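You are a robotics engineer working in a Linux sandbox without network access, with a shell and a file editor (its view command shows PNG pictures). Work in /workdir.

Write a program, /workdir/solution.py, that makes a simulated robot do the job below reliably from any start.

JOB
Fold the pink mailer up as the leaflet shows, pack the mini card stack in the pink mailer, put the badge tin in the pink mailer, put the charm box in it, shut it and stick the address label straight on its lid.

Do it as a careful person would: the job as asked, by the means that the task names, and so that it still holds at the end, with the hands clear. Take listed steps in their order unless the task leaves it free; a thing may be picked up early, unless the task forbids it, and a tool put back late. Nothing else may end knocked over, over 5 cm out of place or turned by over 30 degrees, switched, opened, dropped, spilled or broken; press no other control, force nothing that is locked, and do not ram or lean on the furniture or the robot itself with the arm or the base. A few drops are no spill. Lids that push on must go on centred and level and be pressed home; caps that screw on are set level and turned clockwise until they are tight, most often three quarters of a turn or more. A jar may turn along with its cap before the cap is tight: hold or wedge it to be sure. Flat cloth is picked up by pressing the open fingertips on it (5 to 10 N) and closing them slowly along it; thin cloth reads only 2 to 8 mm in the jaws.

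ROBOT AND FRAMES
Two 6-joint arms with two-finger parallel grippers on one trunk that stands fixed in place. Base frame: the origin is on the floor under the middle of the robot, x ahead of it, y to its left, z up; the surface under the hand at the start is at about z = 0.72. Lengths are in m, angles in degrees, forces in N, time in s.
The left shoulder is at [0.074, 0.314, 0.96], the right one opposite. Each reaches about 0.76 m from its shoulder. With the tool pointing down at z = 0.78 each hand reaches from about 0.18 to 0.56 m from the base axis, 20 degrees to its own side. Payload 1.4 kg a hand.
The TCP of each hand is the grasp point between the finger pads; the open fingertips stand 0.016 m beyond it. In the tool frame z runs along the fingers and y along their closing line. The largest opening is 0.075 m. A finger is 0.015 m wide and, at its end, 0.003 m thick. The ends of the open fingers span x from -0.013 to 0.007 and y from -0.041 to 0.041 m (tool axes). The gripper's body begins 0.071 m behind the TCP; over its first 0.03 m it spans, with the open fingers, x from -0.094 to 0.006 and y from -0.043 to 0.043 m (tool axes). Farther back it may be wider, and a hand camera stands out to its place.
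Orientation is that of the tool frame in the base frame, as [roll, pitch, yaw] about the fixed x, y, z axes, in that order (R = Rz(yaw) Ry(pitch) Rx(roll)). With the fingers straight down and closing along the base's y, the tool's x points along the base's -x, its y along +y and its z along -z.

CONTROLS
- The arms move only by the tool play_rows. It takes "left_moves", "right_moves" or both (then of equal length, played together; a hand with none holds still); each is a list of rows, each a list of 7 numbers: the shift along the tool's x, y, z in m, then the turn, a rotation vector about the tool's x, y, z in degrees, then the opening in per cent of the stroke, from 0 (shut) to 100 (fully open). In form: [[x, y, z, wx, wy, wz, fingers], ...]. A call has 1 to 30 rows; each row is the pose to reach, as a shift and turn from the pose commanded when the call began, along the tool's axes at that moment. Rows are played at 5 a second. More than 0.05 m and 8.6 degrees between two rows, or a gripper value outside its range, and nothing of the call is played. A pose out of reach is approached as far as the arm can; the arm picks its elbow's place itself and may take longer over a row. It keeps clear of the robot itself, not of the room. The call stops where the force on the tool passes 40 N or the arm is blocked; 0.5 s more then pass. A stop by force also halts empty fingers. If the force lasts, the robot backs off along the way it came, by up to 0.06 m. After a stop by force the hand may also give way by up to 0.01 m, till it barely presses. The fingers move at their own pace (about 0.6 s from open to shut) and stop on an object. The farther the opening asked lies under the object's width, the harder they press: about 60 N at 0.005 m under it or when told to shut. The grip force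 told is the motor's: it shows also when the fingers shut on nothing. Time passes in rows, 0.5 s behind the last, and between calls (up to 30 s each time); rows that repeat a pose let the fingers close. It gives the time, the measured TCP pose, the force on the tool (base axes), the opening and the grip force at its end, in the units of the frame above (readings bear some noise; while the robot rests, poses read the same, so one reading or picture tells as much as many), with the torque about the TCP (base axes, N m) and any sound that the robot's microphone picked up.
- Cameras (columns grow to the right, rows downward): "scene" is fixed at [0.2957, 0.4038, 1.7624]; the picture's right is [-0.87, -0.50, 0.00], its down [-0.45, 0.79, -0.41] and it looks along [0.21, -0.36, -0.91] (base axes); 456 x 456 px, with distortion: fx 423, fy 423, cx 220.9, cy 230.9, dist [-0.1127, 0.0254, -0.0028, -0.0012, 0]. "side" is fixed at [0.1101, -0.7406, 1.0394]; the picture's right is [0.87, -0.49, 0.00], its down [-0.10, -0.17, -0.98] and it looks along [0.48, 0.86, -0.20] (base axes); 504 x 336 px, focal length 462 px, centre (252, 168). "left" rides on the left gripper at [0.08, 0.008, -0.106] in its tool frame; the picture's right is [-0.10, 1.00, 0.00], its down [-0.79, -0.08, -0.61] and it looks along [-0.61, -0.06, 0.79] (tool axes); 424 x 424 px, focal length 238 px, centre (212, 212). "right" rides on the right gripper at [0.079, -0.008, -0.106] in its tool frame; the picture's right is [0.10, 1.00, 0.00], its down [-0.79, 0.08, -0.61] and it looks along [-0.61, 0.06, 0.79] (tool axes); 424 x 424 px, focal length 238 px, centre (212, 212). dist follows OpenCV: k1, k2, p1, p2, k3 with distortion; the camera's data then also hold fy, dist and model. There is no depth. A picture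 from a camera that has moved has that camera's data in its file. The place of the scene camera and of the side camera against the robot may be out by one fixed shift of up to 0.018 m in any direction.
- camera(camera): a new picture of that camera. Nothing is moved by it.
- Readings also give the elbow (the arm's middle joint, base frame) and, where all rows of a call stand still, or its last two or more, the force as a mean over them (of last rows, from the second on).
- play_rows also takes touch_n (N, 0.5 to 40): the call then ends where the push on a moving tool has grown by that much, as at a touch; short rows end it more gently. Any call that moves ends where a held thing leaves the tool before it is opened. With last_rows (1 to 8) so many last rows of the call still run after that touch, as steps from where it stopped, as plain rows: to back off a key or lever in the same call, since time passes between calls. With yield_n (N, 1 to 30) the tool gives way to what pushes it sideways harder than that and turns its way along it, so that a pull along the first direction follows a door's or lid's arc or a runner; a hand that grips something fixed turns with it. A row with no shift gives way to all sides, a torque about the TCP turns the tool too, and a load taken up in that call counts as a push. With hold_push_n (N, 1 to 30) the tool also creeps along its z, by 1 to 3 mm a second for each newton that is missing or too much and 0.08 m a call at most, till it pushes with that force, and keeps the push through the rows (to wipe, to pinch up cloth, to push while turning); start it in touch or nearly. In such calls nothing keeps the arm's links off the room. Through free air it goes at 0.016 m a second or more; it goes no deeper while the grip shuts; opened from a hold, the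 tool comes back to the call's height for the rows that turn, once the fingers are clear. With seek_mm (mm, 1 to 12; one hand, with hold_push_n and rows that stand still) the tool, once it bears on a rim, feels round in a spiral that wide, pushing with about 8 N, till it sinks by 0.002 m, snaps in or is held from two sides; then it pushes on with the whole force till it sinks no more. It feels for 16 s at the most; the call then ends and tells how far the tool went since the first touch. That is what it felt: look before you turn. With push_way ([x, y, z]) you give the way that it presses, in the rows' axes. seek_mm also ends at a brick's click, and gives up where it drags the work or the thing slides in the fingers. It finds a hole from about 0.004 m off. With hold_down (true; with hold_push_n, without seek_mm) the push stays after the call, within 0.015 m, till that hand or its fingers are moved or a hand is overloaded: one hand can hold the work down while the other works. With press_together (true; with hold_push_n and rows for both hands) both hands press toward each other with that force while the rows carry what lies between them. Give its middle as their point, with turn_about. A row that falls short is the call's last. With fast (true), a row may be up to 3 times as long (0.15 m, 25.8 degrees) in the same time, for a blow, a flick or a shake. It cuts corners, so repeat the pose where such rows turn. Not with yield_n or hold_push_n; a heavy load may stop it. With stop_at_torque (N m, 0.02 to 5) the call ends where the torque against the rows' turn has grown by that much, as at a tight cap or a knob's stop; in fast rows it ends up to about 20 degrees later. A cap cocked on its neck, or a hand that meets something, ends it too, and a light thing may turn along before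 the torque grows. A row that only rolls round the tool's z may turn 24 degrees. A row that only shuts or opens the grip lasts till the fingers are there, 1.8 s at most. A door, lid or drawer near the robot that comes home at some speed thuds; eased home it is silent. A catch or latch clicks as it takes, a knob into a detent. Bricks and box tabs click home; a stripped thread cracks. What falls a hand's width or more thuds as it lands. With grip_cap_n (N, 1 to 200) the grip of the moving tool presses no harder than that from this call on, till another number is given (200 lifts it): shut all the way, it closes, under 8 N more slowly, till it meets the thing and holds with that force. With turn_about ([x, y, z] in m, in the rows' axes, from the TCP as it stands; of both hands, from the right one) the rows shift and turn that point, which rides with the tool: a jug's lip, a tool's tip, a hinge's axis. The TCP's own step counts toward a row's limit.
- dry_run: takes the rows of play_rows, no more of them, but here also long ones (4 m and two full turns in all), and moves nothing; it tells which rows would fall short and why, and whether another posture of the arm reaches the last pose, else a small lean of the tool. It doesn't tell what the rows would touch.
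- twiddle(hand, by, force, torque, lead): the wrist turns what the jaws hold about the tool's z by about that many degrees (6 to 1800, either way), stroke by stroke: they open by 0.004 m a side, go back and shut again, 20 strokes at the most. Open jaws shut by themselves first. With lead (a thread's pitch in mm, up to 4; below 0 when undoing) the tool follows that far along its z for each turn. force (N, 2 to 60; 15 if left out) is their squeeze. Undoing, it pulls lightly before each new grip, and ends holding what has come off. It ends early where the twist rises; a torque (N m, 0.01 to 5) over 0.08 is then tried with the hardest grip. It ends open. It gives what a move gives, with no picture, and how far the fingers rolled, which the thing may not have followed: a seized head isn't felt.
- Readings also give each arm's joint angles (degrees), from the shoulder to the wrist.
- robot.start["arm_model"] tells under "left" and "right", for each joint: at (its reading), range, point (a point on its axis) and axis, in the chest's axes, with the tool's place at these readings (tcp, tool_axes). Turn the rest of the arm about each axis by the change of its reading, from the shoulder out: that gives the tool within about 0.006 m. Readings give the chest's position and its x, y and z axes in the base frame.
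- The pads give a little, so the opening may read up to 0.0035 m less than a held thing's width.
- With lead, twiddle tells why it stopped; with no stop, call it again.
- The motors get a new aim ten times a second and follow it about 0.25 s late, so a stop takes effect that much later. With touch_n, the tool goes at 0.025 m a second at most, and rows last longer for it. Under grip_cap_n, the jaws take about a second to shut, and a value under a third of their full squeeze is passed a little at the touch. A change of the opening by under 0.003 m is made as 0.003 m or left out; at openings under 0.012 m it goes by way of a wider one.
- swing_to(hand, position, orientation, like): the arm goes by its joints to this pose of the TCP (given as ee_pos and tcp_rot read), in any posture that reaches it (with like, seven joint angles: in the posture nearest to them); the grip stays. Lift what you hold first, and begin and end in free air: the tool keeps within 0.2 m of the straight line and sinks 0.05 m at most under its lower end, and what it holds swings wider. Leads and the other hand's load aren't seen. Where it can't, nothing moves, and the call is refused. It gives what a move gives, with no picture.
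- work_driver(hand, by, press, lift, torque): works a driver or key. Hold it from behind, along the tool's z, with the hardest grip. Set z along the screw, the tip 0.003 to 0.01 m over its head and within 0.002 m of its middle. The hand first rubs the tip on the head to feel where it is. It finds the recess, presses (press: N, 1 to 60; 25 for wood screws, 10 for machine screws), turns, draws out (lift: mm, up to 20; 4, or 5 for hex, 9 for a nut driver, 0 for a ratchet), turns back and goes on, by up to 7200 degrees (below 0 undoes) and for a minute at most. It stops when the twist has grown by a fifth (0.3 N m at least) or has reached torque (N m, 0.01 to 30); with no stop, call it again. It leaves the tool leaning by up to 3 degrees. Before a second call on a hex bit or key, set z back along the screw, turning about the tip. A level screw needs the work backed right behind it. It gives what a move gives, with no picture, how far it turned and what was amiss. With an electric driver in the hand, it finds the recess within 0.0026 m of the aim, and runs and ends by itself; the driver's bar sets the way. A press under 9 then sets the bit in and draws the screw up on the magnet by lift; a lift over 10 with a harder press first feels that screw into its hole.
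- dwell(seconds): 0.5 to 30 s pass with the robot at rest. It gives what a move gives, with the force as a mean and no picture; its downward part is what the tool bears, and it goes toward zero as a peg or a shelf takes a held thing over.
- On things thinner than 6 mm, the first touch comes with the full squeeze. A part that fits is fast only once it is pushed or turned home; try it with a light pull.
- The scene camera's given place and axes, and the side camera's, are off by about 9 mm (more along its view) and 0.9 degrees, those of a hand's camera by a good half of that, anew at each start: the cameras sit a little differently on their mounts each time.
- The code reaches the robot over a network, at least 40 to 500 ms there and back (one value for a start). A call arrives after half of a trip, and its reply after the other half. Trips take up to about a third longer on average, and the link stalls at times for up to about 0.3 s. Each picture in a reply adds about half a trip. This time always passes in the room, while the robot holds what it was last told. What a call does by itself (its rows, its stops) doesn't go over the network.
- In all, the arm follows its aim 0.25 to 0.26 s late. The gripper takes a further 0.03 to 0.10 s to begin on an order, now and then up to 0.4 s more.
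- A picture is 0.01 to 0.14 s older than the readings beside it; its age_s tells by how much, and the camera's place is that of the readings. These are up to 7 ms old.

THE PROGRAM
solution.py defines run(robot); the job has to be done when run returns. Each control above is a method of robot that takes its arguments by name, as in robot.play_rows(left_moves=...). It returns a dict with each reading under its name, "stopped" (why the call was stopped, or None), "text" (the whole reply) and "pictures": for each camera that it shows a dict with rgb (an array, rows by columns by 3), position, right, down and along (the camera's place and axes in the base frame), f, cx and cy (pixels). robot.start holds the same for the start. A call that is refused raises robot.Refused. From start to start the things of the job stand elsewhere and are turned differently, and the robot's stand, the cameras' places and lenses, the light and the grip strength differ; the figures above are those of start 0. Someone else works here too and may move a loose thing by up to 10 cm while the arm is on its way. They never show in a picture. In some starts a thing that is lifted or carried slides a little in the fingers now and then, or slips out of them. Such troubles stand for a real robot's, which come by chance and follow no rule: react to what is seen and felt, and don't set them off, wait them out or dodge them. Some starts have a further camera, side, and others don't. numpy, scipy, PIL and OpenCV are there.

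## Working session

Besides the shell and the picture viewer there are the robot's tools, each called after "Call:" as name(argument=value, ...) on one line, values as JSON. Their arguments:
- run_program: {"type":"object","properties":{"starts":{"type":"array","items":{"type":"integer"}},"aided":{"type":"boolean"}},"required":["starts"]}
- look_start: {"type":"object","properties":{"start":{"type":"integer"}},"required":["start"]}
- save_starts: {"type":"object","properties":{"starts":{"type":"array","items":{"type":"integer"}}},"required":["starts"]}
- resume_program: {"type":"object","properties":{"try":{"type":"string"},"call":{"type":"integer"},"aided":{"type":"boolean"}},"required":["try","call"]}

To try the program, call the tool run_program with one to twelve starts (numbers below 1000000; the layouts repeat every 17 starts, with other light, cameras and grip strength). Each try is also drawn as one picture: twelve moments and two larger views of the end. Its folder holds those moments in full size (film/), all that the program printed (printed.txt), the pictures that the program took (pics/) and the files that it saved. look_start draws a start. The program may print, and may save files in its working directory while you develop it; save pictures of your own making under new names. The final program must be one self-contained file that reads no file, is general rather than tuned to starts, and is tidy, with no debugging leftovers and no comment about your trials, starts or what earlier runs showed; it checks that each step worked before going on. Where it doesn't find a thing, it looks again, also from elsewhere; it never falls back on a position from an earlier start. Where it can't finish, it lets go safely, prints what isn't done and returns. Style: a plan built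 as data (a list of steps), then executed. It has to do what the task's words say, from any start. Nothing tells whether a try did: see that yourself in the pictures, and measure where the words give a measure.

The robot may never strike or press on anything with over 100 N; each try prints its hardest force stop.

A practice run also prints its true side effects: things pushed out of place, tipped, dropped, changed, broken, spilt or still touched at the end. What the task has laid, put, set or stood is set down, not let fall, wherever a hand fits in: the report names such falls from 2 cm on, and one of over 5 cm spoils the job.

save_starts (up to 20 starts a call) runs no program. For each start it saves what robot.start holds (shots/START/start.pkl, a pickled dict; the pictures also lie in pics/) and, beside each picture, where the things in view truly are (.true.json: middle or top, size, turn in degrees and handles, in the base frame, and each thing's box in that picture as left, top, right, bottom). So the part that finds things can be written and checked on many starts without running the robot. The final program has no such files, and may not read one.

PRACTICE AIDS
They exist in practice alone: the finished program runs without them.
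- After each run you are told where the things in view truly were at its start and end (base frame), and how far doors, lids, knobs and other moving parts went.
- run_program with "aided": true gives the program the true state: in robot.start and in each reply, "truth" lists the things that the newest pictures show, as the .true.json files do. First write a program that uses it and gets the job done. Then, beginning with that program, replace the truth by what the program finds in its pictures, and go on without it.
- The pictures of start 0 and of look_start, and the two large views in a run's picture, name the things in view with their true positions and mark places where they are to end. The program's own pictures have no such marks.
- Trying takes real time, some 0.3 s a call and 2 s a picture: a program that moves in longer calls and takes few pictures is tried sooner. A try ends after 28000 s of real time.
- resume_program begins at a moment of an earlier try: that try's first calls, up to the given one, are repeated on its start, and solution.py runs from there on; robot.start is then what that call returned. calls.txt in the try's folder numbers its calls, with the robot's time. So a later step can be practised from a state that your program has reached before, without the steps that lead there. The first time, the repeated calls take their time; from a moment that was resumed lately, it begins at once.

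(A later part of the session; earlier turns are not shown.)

```bash
cd /workdir && wc -l src/*.py dev/*.py dev/*.sh | tail -50 && cat src/a_geom.py
```

```text
    13 dev/e14.py
    20 dev/e2.py
    18 dev/e3.py
    19 dev/e4.py
    36 dev/e5.py
    44 dev/e6.py
    23 dev/e7.py
    44 dev/e8.py
    36 dev/e9.py
     9 dev/f1.py
    13 dev/f2.py
    13 dev/f3.py
     3 dev/f4.py
    19 dev/g1.py
    15 dev/g2.py
    11 dev/g3.py
    34 dev/kin.py
    67 dev/lib0.py
    14 dev/lib1.py
    35 dev/lib2.py
     4 dev/lib3.py
    11 dev/loc.py
    16 dev/loc2.py
    16 dev/m1.py
     3 dev/mk.py
     4 dev/mk2.py
    17 dev/p1.py
    23 dev/p2.py
    21 dev/plan.py
     9 dev/s1.py
    29 dev/s2.py
    11 dev/s3.py
    13 dev/see.py
   270 dev/sim.py
     4 dev/t1.py
    14 dev/t2.py
    25 dev/t3.py
    18 dev/t4.py
    26 dev/t5.py
    16 dev/t6.py
    31 dev/t7.py
     9 dev/t8.py
    12 dev/t9.py
    20 dev/top.py
     4 dev/box.sh
     2 dev/m.sh
     3 dev/o.sh
     3 dev/p.sh
     3 dev/roll.sh
  3739 total
"""Fold the pink mailer, pack it, shut it and label it.

Lengths are in millimetres, angles in degrees, forces in newtons; poses are 4 x 4 matrices.
The mailer's own frame has x toward the lid, y to the left and z up from the table.
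"""
from collections import namedtuple
from contextlib import suppress

import cv2
import numpy as np
from scipy.ndimage import map_coordinates
from scipy.optimize import least_squares
from scipy.spatial.transform import Rotation

TABLE = 720.0
CARD = 3.0
LEFT, RIGHT = 1, -1
FRONT, BACK = -1, 1
SIDE = {LEFT: "left", RIGHT: "right"}
END = {FRONT: "front", BACK: "back"}


class Trouble(Exception):
    """A step could not be carried out or did not have its effect."""


class OutOfReach(Trouble):
    """The robot ended a move to keep clear of itself or of a joint's end."""


# ---------------------------------------------------------------- geometry

def vec(*values):
    return np.array(values, float)


def sin(angle):
    return np.sin(np.radians(angle))


def cos(angle):
    return np.cos(np.radians(angle))


def atan(y, x):
    return np.degrees(np.arctan2(y, x))


def wrap(angle, period=360):
    return (angle + period / 2) % period - period / 2


def unit(v):
    return v / np.linalg.norm(v, axis=-1, keepdims=True)


def turn(axis, angle):
    """Rotation(s) about the x (0), y (1) or z (2) axis."""
    i, j = (axis + 1) % 3, (axis + 2) % 3
    pose = np.tile(np.eye(4), np.shape(angle) + (1, 1))
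    pose[..., i, i] = pose[..., j, j] = cos(angle)
    pose[..., j, i] = sin(angle)
    pose[..., i, j] = -sin(angle)
    return pose


def shift(x=0.0, y=0.0, z=0.0):
    pose = np.tile(np.eye(4), np.broadcast(x, y, z).shape + (1, 1))
    pose[..., 0, 3], pose[..., 1, 3], pose[..., 2, 3] = x, y, z
    return pose


def pose_of(six):
    """Pose from a shift and a rotation vector."""
    pose = shift(*six[:3])
    pose[:3, :3] = Rotation.from_rotvec(six[3:], degrees=True).as_matrix()
    return pose


def six_of(pose):
    return np.r_[pose[:3, 3], Rotation.from_matrix(pose[:3, :3]).as_rotvec(degrees=True)]


def apply(pose, points):
    return np.asarray(points, float) @ np.swapaxes(pose[..., :3, :3], -1, -2) + (
        pose[..., None, :3, 3] if np.ndim(points) > 1 else pose[..., :3, 3])


def about(point, rotation):
    return shift(*point) @ rotation @ shift(*-np.asarray(point, float))


def flat_pose(x, y, heading, z=TABLE):
    return shift(x, y, z) @ turn(2, heading)


def camera_pose(picture):
    pose = shift(*1000 * np.array(picture["position"]))
    pose[:3, :3] = Rotation.from_matrix(np.transpose([picture["right"], picture["down"], picture["along"]])).as_matrix()
    return pose


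def heading_of(pose):
    return atan(pose[1, 0], pose[0, 0])


def attitude(fin, toward=0.0, lean=0.0):
    """Fingers down with the gripper's body toward `fin`, then tipped by `lean` toward `toward`."""
    return turn(2, toward) @ turn(1, -np.asarray(lean)) @ turn(2, np.subtract(fin, toward)) @ turn(1, 180)


def grid(*ranges):
    """All combinations of the given values, one array for each range."""
    return [a.ravel() for a in np.meshgrid(*[np.asarray(r, float) for r in ranges], indexing="ij")]


inv = np.linalg.inv


# ---------------------------------------------------------------- the mailer

Panel = namedtuple("Panel", "parent hinge outline")
HALF_DEPTH, WALL_HEIGHT, LID_DEPTH = 51.5, 63.3, 99.8
EAR_HINGE, OUTER_HINGE, WING_HINGE = 84.9, 88.25, 77.3
CHAIN_END = 218.6


def mailer_panels():
    """Each panel's hinge on its parent, and its outline (out from the hinge, along the hinge)."""
    def strip(length, near, far=None):
        return [(0, -near), (length, -(far or near)), (length, far or near), (0, near)]

    def mirrored(outline, sign):
        return [(u, sign * v) for u, v in outline][::sign]

    ear = [(0, 3.3), (43, 3.3), (47, 7), (47, 44.8), (21.2, 59.7), (0, 59.7)]
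    wing = [(0, 0.8), (12, 5.4), (24, 11.2), (38, 23.6), (53.4, 43.6), (53.4, 73.3), (0, 92.5)]
    tuck = [(0, -72.5), (38.5, -72.5), (50.5, -67.5), (55.5, -55.5), (55.5, 55.5), (50.5, 67.5), (38.5, 72.5), (0, 72.5)]
    table = [
        ("base", None, (0, 0, 0), [(u - HALF_DEPTH, v) for u, v in strip(2 * HALF_DEPTH, OUTER_HINGE)]),
        ("front wall", "base", (-HALF_DEPTH, 0, 180), strip(62.5, EAR_HINGE)),
        ("back wall", "base", (HALF_DEPTH, 0, 0), strip(WALL_HEIGHT, EAR_HINGE)),
        ("lid", "back wall", (WALL_HEIGHT, 0, 0), strip(LID_DEPTH, WING_HINGE)),
        ("tuck flap", "lid", (LID_DEPTH, 0, 0), tuck)]
    for s, side in SIDE.items():
        table += [(f"{side} {end} ear", f"{end} wall", (0, e * s * EAR_HINGE, e * s * 90), mirrored(ear, -e * s))
                  for e, end in END.items()]
        table += [
            (f"{side} outer wall", "base", (0, s * OUTER_HINGE, s * 90), strip(63, 53)),
            (f"{side} wall top", f"{side} outer wall", (63, 0, 0), strip(7, 49)),
            (f"{side} inner wall", f"{side} wall top", (7, 0, 0), strip(60.4, 49, 46)),
            (f"{side} lid wing", "lid", (0, s * WING_HINGE, s * 90), mirrored(wing, -s))]
    return {name: Panel(parent, flat_pose(*hinge, z=0 if parent else CARD / 2), np.array(outline, float))
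            for name, parent, hinge, outline in table}


PANELS = mailer_panels()


def beside(panel, points):
    """How far points, given in a panel's frame, lie outside its outline."""
    outline = PANELS[panel].outline
    normals = unit(np.roll(outline, -1, 0) - outline)[:, ::-1] * (1, -1)
    return (points[..., :2] @ normals.T - (normals * outline).sum(1)).max(-1)


class Mailer:
    """Where the mailer stands and how far each of its hinges is folded."""

    def __init__(self, pose, angles=None):
        self.pose = pose
        self.angles = {**dict.fromkeys(PANELS, 0.0), **(angles or {})}

    def folded(self, angles, pose=None):
        return Mailer(self.pose if pose is None else pose, {**self.angles, **angles})

    def frames(self):
        frames = {None: self.pose}
        for name, panel in PANELS.items():
            frames[name] = frames[panel.parent] @ panel.hinge @ turn(1, -self.angles[name])
        del frames[None]
        return frames

    def point(self, panel, out, along, above=0.0):
        """A point given on a panel; `above` counts from the card's middle toward its inner face."""
        return apply(self.frames()[panel], vec(out, along, above))

    def distance(self, points, without=()):
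        nearest = np.full(points.shape[:-1], np.inf)
        for name, frame in self.frames().items():
            if name not in without:
                local = (points - frame[:3, 3]) @ frame[:3, :3]
                nearest = np.minimum(nearest, np.hypot(np.maximum(beside(name, local), 0), local[..., 2]))
        return nearest - CARD / 2


class Block:
    """An upright box that the arms have to keep clear of."""

    def __init__(self, pose, size):
        self.pose, self.size = pose, np.asarray(size, float)

    def distance(self, points):
        beyond = np.abs((points - self.pose[:3, 3]) @ self.pose[:3, :3]) - self.size / 2
        return np.linalg.norm(np.maximum(beyond, 0), axis=-1) + np.minimum(beyond.max(-1), 0)
```

```bash
cd /workdir && cat src/b_arm.py src/c_cell.py
```

```text
# ---------------------------------------------------------------- the arms

JOINTS = [0, 1, 3, 4, 5, 6]
JOINT_RANGE = np.array([[-148, -88, 2, -88, 2, -118], [173, 118, 175, 88, 178, 118]], float)
JOINT_STIFFNESS = vec(80, 80, 80, 20, 20, 20) * 1000 * np.pi / 180
JOINT_FRICTION = vec(0.27, 0.68, 0.42, 0.4, 0.5, 0.4)
JOINT_SAG = vec(0, 0.025, 0.076, 0.464, 0.229, 0) / 1000
JOINT_PLAY = vec(0, 0.12, 0.08, 0.15, 0.33, 0)
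UPPER_ARM, FOREARM, WRIST, TOOL = vec(0, 0, 264), vec(245, 0, 60), vec(74, 0, 0), vec(44, 0, 166.4)
OPEN = 75.0
FINGERTIP = vec(1, 0, 16)
BEAM = Block(shift(55, 0, 825), (215, 800, 68))

FREE = np.zeros(6)
Way = namedtuple("Way", "pose grip force", defaults=(None, FREE))


def wrench(force, offset=(0, 0, 0)):
    """A force that acts this far from the middle of the fingertips, and its moment about that."""
    return np.concatenate(np.broadcast_arrays(force, np.cross(offset, force)), -1)


def gripper_balls(opening, side):
    """Centres and radii of balls that fill the gripper."""
    finger = [(5.5 - 0.14 * h, 16 - h, 1.5 + 0.14 * h) for h in (2, 6, 10.5, 16, 22.5, 30, 39, 50, 63)]
    finger += [(-4.5, 14, 1.6), (-12, 2, 2), (-20, -12, 2.5), (-28, -25, 3), (-52, -37, 3), (-80, -46, 3), (-90, -53, 4),
               (-14, -25, 5), (-25, -40, 7), (-50, -49, 6)]
    balls = [(x, s * (opening / 2 + r), z, r) for x, z, r in finger for s in (1, -1)]
    balls += [(x, y, -69, 15) for x in (-7, -32, -56, -81) for y in (-30, 0, 30)]
    balls += [(-44, 0, -110, 31), (-44, 0, -140, 31), (10, 8 * side, -122, 8), (35, 8 * side, -118, 8),
              (60, 8 * side, -114, 8), (85, 8 * side, -111, 18)]
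    balls = np.array(balls, float)
    return balls[:, :3], balls[:, 3]


ARM_BALLS = {4: vec((0, 0, 0, 33), (0, 0, 34, 33), (4, 0, 68, 32)),
             3: vec((2, -12, 2, 43), (0, 14, 0, 38), (48, 0, 58, 35), (48, 0, 0, 38)),
             2: vec((40, 0, 40, 44), (78, 0, 55, 38), (120, 0, 57, 34), (160, 0, 60, 36), (205, 0, 62, 40)),
             1: vec((0, 0, 260, 52), (0, 0, 205, 38), (0, 0, 160, 38), (0, 0, 115, 38))}
ARM_RADII = np.concatenate([balls[:, 3] for balls in ARM_BALLS.values()])
BEHIND_TIP = np.r_[FINGERTIP[2] - gripper_balls(0, 1)[0][:, 2], np.full(len(ARM_RADII), 200.0), 0]
EMPTY = vec(-44, 0, -120, 1)


class Arm:
    """One arm: its kinematics as read and as calibrated, and what it was last told."""

    def __init__(self, side, start):
        self.side, self.name = side, SIDE[side]
        self.foot = shift(*1000 * np.add(start["chest position"], start["arm_model"][self.name]["point"][0]))
        self.foot[2, 3] = 1000 * start["chest position"][2]
        self.signs = vec(-side, 1, 1, 1, side, -side)
        self.errors = np.zeros(18)      # joint offsets, the foot's pose, the camera's pose on the tool
        self.burden = EMPTY             # the centre and the radius of a ball round what the hand carries
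        self.read(start)
        self.lens = inv(self.reading) @ camera_pose(start["pictures"][self.name])
        self.command, self.aim = self.reading, self.joints
        self.grip, self.force, self.drift = min(OPEN, self.width), FREE, np.zeros(6)

    def read(self, reply):
        self.reading = shift(*1000 * np.array(reply[self.name + "_ee_pos"]))
        self.reading[:3, :3] = Rotation.from_euler("xyz", reply[self.name + "_tcp_rot"], degrees=True).as_matrix()
        self.joints = self.inverse(self.reading)[0]
        self.width = 1000 * reply[self.name + "_grip_width"]
        self.load = np.array(reply[self.name + "_contact_force"])

    def links(self, joints):
        """Frames of the six links and of the tool, as the motors reckon them."""
        a = np.moveaxis((joints - vec(0, 0, 90, 0, 90, 0)) * self.signs, -1, 0)
        frames = [self.foot @ turn(2, a[0])]
        for offset, axis, angle in zip((vec(20, 0, 0), UPPER_ARM, FOREARM, WRIST, np.zeros(3)), (1, 1, 1, 2, 0), a[1:]):
            frames.append(frames[-1] @ shift(*offset) @ turn(axis, angle))
        return frames + [frames[-1] @ turn(1, 90) @ shift(*TOOL)]

    def inverse(self, pose):
        """Joint angles for tool poses as the motors reckon them, and how far these stay inside the arm's range."""
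        wrist = inv(self.foot) @ pose @ shift(*-TOOL) @ turn(1, -90)
        swing = atan(wrist[..., 1, 3], wrist[..., 0, 3])
        m = turn(2, -swing) @ wrist
        pitch = atan(-m[..., 2, 0], m[..., 0, 0])
        pitch = np.where(pitch < -120, pitch + 360, pitch)
        out, up = m[..., 0, 3] - 20 - WRIST[0] * cos(pitch), m[..., 2, 3] + WRIST[0] * sin(pitch)
        upper, fore, span = UPPER_ARM[2], np.linalg.norm(FOREARM), np.hypot(out, up)
        bend = np.degrees(np.arccos(np.clip((span ** 2 - upper ** 2 - fore ** 2) / (2 * upper * fore), -1, 1)))
        shoulder = atan(out, up) - atan(fore * sin(bend), upper + fore * cos(bend))
        elbow = bend - atan(FOREARM[0], FOREARM[2])
        joints = np.stack([swing, shoulder, elbow, pitch - shoulder - elbow,
                           np.degrees(np.arcsin(np.clip(m[..., 1, 0], -1, 1))), atan(-m[..., 1, 2], m[..., 1, 1])], -1)
        joints = joints * self.signs + vec(0, 0, 90, 0, 90, 0)
        room = np.minimum(joints - JOINT_RANGE[0], JOINT_RANGE[1] - joints)
        room[..., 4] -= 12
        return joints, np.minimum(room.min(-1), np.minimum(bend - 18, (upper + fore - span) / 2))

    def torques(self, frames, point, force, first=6):
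        """Joint torques of a force and moment at a point that the joints before `first` carry."""
        arms = np.stack([f[..., :3, 3] for f in frames[:6]], -2)
        axes = np.stack([f[..., :3, axis] for f, axis in zip(frames, (2, 1, 1, 1, 2, 0))], -2)
        moments = np.cross(point[..., None, :] - arms, force[..., None, :3]) + force[..., None, 3:]
        return (axes * moments).sum(-1) * self.signs * (np.arange(6) < first)

    def sag(self, joints, force=FREE):
        """How far the links hang off their motors under their own weight while the tool pushes with this force."""
        f = self.links(joints)
        masses = [(1, UPPER_ARM / 2, 1.3), (2, FOREARM / 2, 0.9), (3, WRIST / 2, 0.45),
                  (6, vec(-44, 0, -170), 0.35), (6, vec(-35, 0, -90), 0.6)]
        weight = sum(self.torques(f, apply(f[i], at), wrench(vec(0, 0, -9.81 * kg)), min(i + 1, 6)) for i, at, kg in masses)
        weight = weight - self.torques(f, apply(f[6], FINGERTIP), force)
        return JOINT_SAG * weight + JOINT_PLAY * np.tanh(weight / 100)

    def mounting(self):
        return self.foot @ pose_of(self.errors[6:12]) @ inv(self.foot)

    def true_lens(self):
        return shift(*self.errors[12:15]) @ self.lens @ pose_of(np.r_[0, 0, 0, self.errors[15:]])

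    def true_links(self, joints, force=FREE):
        return [self.mounting() @ f for f in self.links(joints + self.errors[:6] + self.sag(joints, force))]

    def solve(self, pose):
        """Motor angles that truly bring the tool to these poses, and their room to the limits."""
        joints, room = self.inverse(inv(self.mounting()) @ pose)
        joints = joints - self.errors[:6] - self.sag(joints)
        return joints, np.minimum(room, np.minimum(joints - JOINT_RANGE[0], JOINT_RANGE[1] - joints).min(-1))

    @property
    def pose(self):
        return self.true_links(self.joints, self.force)[-1]

    @property
    def target(self):
        return self.true_links(self.aim)[-1]

    def balls(self, links, opening):
        centres, radii = gripper_balls(opening, self.side)
        parts = [apply(links[6], centres)] + [apply(links[i], balls[:, :3]) for i, balls in ARM_BALLS.items()]
        return np.concatenate(parts + [apply(links[6], self.burden[None, :3])], -2), np.r_[radii, ARM_RADII, self.burden[3]]

    def strained(self, joints, force):
        """The motors' aim that makes the soft joints stand at these angles and push with this force."""
        if not np.any(force):
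            return joints
        frames = self.links(joints)
        bend = self.torques(frames, apply(frames[6], FINGERTIP), force) / JOINT_STIFFNESS
        return joints + bend + self.sag(joints) - self.sag(joints, force)

    def compensated(self, joints, force):
        """The pose to command for these angles and this force, with a lead for the joints' friction."""
        self.drift = np.clip(self.drift + (joints - self.aim) / 0.15, -1, 1)
        self.aim, self.force = joints, force
        aim = self.strained(joints, force) + JOINT_FRICTION * self.drift
        return self.links(np.clip(aim, JOINT_RANGE[0] + 0.5, JOINT_RANGE[1] - 0.5))[-1]
# ---------------------------------------------------------------- moving

Stage = namedtuple("Stage", "poses opening mailer touches cost force other", defaults=((), 0.0, FREE, None))
ALONE = ()
ATTITUDES = np.concatenate([attitude(*grid(range(0, 360, 20), np.arange(count) * 360 / count, [lean]))
                            for lean, count in ((0, 1), (12, 6), (24, 12), (36, 16), (48, 18), (60, 22), (70, 24), (80, 24))])
UP = vec(0, 0, 1)
PARK = {s: shift(270, s * 520, 950) @ attitude(s * 20) for s in SIDE}


def pick(stage, index):
    """A stage reduced to some of its variants."""
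    return stage._replace(**{field: np.asarray(getattr(stage, field))[index] for field, depth in (("poses", 2), ("cost", 0), ("force", 1))
                             if np.ndim(getattr(stage, field)) > depth})


def picks(stages, indices):
    return [pick(stage, index) for stage, index in zip(stages, indices)]


def ways_of(stages):
    return [Way(stage.poses, stage.opening, stage.force) for stage in stages]


def placed(attitudes, point, tool_point=FINGERTIP):
    """Tool poses with these attitudes that put a point of the tool at a point of the room."""
    poses = np.array(attitudes)
    poses[..., :3, 3] = point - poses[..., :3, :3] @ tool_point
    return poses


def apart(points, centres, radii):
    """How far each point lies from the nearest of some balls."""
    squares = (points ** 2).sum(-1)[..., None] + (centres ** 2).sum(-1) - 2 * points @ centres.T
    return (np.sqrt(np.abs(squares)) - radii).min(-1)


class Cell:
    """The robot and what is known of the things round it."""

    def __init__(self, robot):
        self.robot = robot
        self.arms = {side: Arm(side, robot.start) for side in SIDE}
        self.mailer = None
        self.station = None     # the place that suits the present work best
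        self.blocks = {}        # what the arms keep clear of
        self.places = {}        # where the other things were last seen
        self.packed = {}        # where the things lie in the mailer, in its frame
        self.casts = {}         # each camera's colour cast
        self.scene_error = np.zeros(6)
        self.sounds = []
        self.effort = 0.0       # what speaks against the move that was planned last
        self.caution = 0.0      # added to the distance that the arms keep from the robot itself

    def call(self, control, **arguments):
        reply = getattr(self.robot, control)(**arguments)
        if "time_s" in reply:
            for arm in self.arms.values():
                arm.read(reply)
        self.sounds += [reply["sound"]] if reply.get("sound") else []
        return reply

    def wait(self, seconds):
        self.call("dwell", seconds=seconds)

    def anchor(self, side):
        """Make the commanded pose the one where the hand is, after a call that did not run to its end."""
        arm = self.arms[side]
        arm.command, arm.aim, arm.force, arm.drift = arm.reading, arm.joints, FREE, np.zeros(6)
        try:
            self.call("swing_to", hand=arm.name, position=(arm.command[:3, 3] / 1000).tolist(),
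                      orientation=Rotation.from_matrix(arm.command[:3, :3]).as_euler("xyz", degrees=True).tolist())
        except self.robot.Refused:
            pass

    def play(self, tracks, **options):
        """Play, for one hand or both, lists of (joint angles, opening, force)."""
        count = max(map(len, tracks.values()))
        limit = vec(49, 8.4) * (3 if options.get("fast") else 1)
        last = {side: self.arms[side].command for side in tracks}
        rows = []
        for i in range(count):
            steps, grips = {}, {}
            for side, track in tracks.items():
                joints, grips[side], force = track[min(i, len(track) - 1)]
                steps[side] = six_of(inv(last[side]) @ self.arms[side].compensated(joints, force))
            parts = int(max(np.linalg.norm(s.reshape(2, 3), axis=1) @ np.diag(1 / limit) @ e for s in steps.values() for e in np.eye(2))) + 1
            rows += [{side: (last[side] @ pose_of(steps[side] * (k + 1) / parts), grips[side]) for side in tracks} for k in range(parts)]
            last = {side: pose for side, (pose, _) in rows[-1].items()}
        for chunk in (rows[i:i + 30] for i in range(0, len(rows), 30)):
            moves = {}
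            for side in tracks:
                arm = self.arms[side]
                moves[arm.name + "_moves"] = [[*(six_of(inv(arm.command) @ row[side][0]) / (1000, 1000, 1000, 1, 1, 1)).tolist(),
                                               float(row[side][1] * 100 / OPEN)] for row in chunk]
            reply = self.call("play_rows", **moves, **options)
            for side, (pose, grip) in chunk[-1].items():
                self.arms[side].command, self.arms[side].grip = pose, grip
            if reply["stopped"] or any("out of reach" in key for key in reply):
                for side in tracks:
                    self.anchor(side)
                if reply["stopped"]:
                    raise Trouble(f"a move ended early ({reply['stopped']})")
                self.caution = min(self.caution + 10, 30)
                raise OutOfReach("a move fell short")

    def track(self, side, ways, pace, after=()):
        """Rows along straight lines through the ways, `pace` millimetres apart at most, from here or after other rows."""
        arm = self.arms[side]
        joints, grip, force = after[-1] if after else (arm.aim, arm.grip, arm.force)
        pose, rows = arm.true_links(joints)[-1], []
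        for way in ways:
            goal = pose if way.pose is None else way.pose
            step = six_of(shift(*-FINGERTIP) @ inv(pose) @ goal @ shift(*FINGERTIP))
            push = way.force - force
            count = int(max(np.linalg.norm(step[:3]) / pace, np.linalg.norm(step[3:]) / min(0.9 * pace, 24), np.linalg.norm(push[:3]) / 5) + 0.999) or 1
            new_grip = grip if way.grip is None else way.grip
            for share in np.arange(1, count + 1) / count:
                joints, room = arm.solve(pose @ about(FINGERTIP, pose_of(step * share)))
                if room < -3:
                    raise Trouble(f"the {arm.name} hand cannot reach along its way")
                rows.append((joints, new_grip if new_grip < grip else grip + (new_grip - grip) * share, force + push * share))
            pose, grip, force = goal, new_grip, force + push
        return rows

    def move(self, side, *ways, pace=10, rest=0, **options):
        rows = self.track(side, ways, pace)
        self.play({side: rows + rows[-1:] * rest}, **options)

    def margins(self, side, joints, stage, at_least=-np.inf):
        """By how much the arm keeps the distance that it should from each thing, for one posture or several."""
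        arm, other = self.arms[side], self.arms[-side]
        centres, radii = arm.balls(arm.true_links(joints), stage.opening)
        aimed = arm.balls(arm.links(arm.strained(joints, stage.force)), stage.opening)[0]
        gaps = {"table": (centres[..., 2] - TABLE, np.clip(0.2 * (BEHIND_TIP - 30), -6, 12)),
                "beam": (np.minimum(BEAM.distance(centres), BEAM.distance(aimed) - self.caution), 16)}
        gaps.update({name: (block.distance(centres), np.clip(BEHIND_TIP / 2, 8, 22))
                     for name, block in self.blocks.items() if name not in stage.touches})
        if stage.other is not ALONE:
            theirs, opening, force = stage.other or (other.aim, other.grip, other.force)
            gaps["other arm"] = (np.minimum(apart(centres, *other.balls(other.true_links(theirs), opening)),
                                            apart(aimed, *other.balls(other.links(other.strained(theirs, force)), opening))
                                            - self.caution), np.where(BEHIND_TIP < 200, 16, 26))
        if stage.mailer is not None:
            fingers = BEHIND_TIP < 75
            gap = np.empty(centres.shape[:-1])
            gap[..., fingers] = stage.mailer.distance(centres[..., fingers, :], stage.touches)
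            gap[..., ~fingers] = stage.mailer.distance(centres[..., ~fingers, :])
            gaps["mailer"] = (gap + 7 * np.minimum(gap - radii, 0), np.clip(0.25 * (BEHIND_TIP - 14), -3, 14))
        return {name: (gap - radii - np.maximum(wanted, at_least)).min(-1) for name, (gap, wanted) in gaps.items()}

    def rate(self, side, stage):
        """Joint angles of a stage's poses, and what speaks against each of them (infinite where it is impossible)."""
        joints, room = self.arms[side].solve(stage.poses)
        cost = np.where(room > 1, stage.cost + np.maximum(9 - room, 0) ** 2 / 10, np.inf)
        if np.isfinite(cost).any():
            among = np.isfinite(cost)
            short = np.maximum(-np.array(list(self.margins(side, joints[among], pick(stage, among)).values())), 0)
            cost[among] += np.where(short.max(0) < 12, (short ** 2).sum(0) / 4, np.inf)
        return joints, cost

    def rate_alike(self, side, stages):
        """Like `rate` for the last of some stages, but with the worst cost of the same variant in any of them."""
        solved = [self.arms[side].solve(stage.poses) for stage in stages]
        total = np.where(np.min([room for _, room in solved], axis=0) > 1, 0, np.inf)
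        for (before, _), (after, _) in zip(solved, solved[1:]):
            total[np.abs(after - before).max(1) > 100] = np.inf
        for stage in stages:
            among = np.flatnonzero(np.isfinite(total))
            if len(among):
                total[among] = np.maximum(total[among], self.rate(side, pick(stage, among))[1])
        return solved[-1][0], total

    def choose(self, side, stages):
        """Of several variants of a move, each given as one pose in every stage, the one that keeps clearest."""
        return picks(stages, self.thread(side, stages, len(stages) - 1))

    def thread(self, side, stages, alike=0):
        """Which pose to take from each stage, so that the arm keeps clear and moves least on the way through them.

        The first `alike` stages take the same variant as the one that follows them.
        """
        layers, total, before = [], np.zeros(1), None
        for stage in stages[alike:]:
            joints, cost = self.rate_alike(side, stages[:alike + 1]) if before is None else self.rate(side, stage)
            among = np.flatnonzero(np.isfinite(cost))
            if not len(among):
                raise Trouble(f"no clear way for the {SIDE[side]} hand")
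            joints = joints[among]
            step = np.zeros((len(among), 1))
            if before is not None:
                step = ((joints ** 2).sum(1)[:, None] + (before ** 2).sum(1) - 2 * joints @ before.T) / 250
            sums = np.where(step < 25, step + step ** 2 / 20, np.inf) + total
            layers.append((among, sums.argmin(1)))
            total, before = sums.min(1) + cost[among], joints
            if not np.isfinite(total).any():
                raise Trouble(f"no smooth way for the {SIDE[side]} hand")
        index, chosen, self.effort = total.argmin(), [], total.min()
        for among, previous in layers[::-1]:
            chosen.insert(0, among[index])
            index = previous[index]
        return chosen[:1] * alike + chosen

    def follow(self, side, stages, **options):
        self.move(side, *ways_of(stages), **options)

    def route(self, side, goal, opening):
        """Corners of a path, straight in the joints, that keeps clear of everything."""
        arm = self.arms[side]
        start = arm.aim

        def margins(joints):
            return np.min(list(self.margins(side, joints, Stage(None, opening, self.mailer), 14).values()), axis=0)

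        def advance(a, b):
            """The share of the way from a to b that is clear; less room will do near the path's two ends."""
            shares = np.linspace(0, 1, int(np.abs(b - a).max() / 2.5) + 2)
            path = a + np.outer(shares, b - a)
            need = np.min([np.full(len(path), 4.0)] + [m - 2 + 0.4 * np.abs(path - end).max(1) for end, m in ends], axis=0)
            blocked = np.flatnonzero(margins(path) < need)
            return shares[max(blocked[0] - 2, 0)] if len(blocked) else 1.0

        def grow(tree, toward, most):
            branch = min(tree, key=lambda nodes: np.linalg.norm(nodes[-1] - toward))
            step = toward - branch[-1]
            step *= min(1, most / (np.linalg.norm(step) + 1e-6))
            share = advance(branch[-1], branch[-1] + step)
            if share:
                tree.append(branch + [branch[-1] + share * step])
            return share

        ends = list(zip((start, goal), margins(np.array([start, goal]))))
        trees, random = ([[start]], [[goal]]), np.random.default_rng(0)
        anchors = np.array([start, goal, (start + goal) / 2, arm.solve(PARK[side])[0]])
        joined = grow(trees[0], goal, np.inf) == 1
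        for i in range(1500):
            if joined:
                break
            sample = anchors[random.integers(4)] + random.normal(size=6) * random.uniform(5, 35) + vec(0, -12, 0, 0, 0, 0)
            if grow(trees[i % 2], np.clip(sample, JOINT_RANGE[0] + (5, 5, 10, 5, 15, 5), JOINT_RANGE[1] - (5, 5, 5, 5, 15, 5)), 40):
                joined = grow(trees[1 - i % 2], trees[i % 2][-1][-1], np.inf) == 1
        if not joined:
            raise Trouble(f"no free path for the {arm.name} hand")
        nodes = trees[0][-1] + trees[1][-1][-2::-1]
        corners = [nodes.pop(0)]
        while nodes:
            skipped = next((i for i in range(len(nodes) - 1, 0, -1) if advance(corners[-1], nodes[i]) == 1), 0)
            corners.append(nodes[skipped])
            nodes = nodes[skipped + 1:]
        return corners

    def travel(self, side, pose, grip=None, pace=12, tries=3):
        """Go through free air to a pose."""
        arm = self.arms[side]
        grip = arm.grip if grip is None else grip
        corners = self.route(side, arm.solve(pose)[0], max(grip, arm.grip))
        rows = []
        for a, b in zip(corners, corners[1:]):
            count = int(np.linalg.norm((b - a) * (1.5, 1.5, 1.5, 1, 1, 0.8)) / pace) + 2
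            shares = np.arange(1, count + 1) / count
            rows += [(a + (b - a) * share, grip, FREE) for share in 0.5 * shares + 0.25 * (1 - cos(180 * shares))]
        try:
            self.play({side: rows}, fast=True)
        except OutOfReach:
            if tries == 1:
                raise
            self.travel(side, pose, grip, pace, tries - 1)

    def park(self, side):
        if np.abs(self.arms[side].target - PARK[side]).max() > 5:
            self.travel(side, PARK[side])
```

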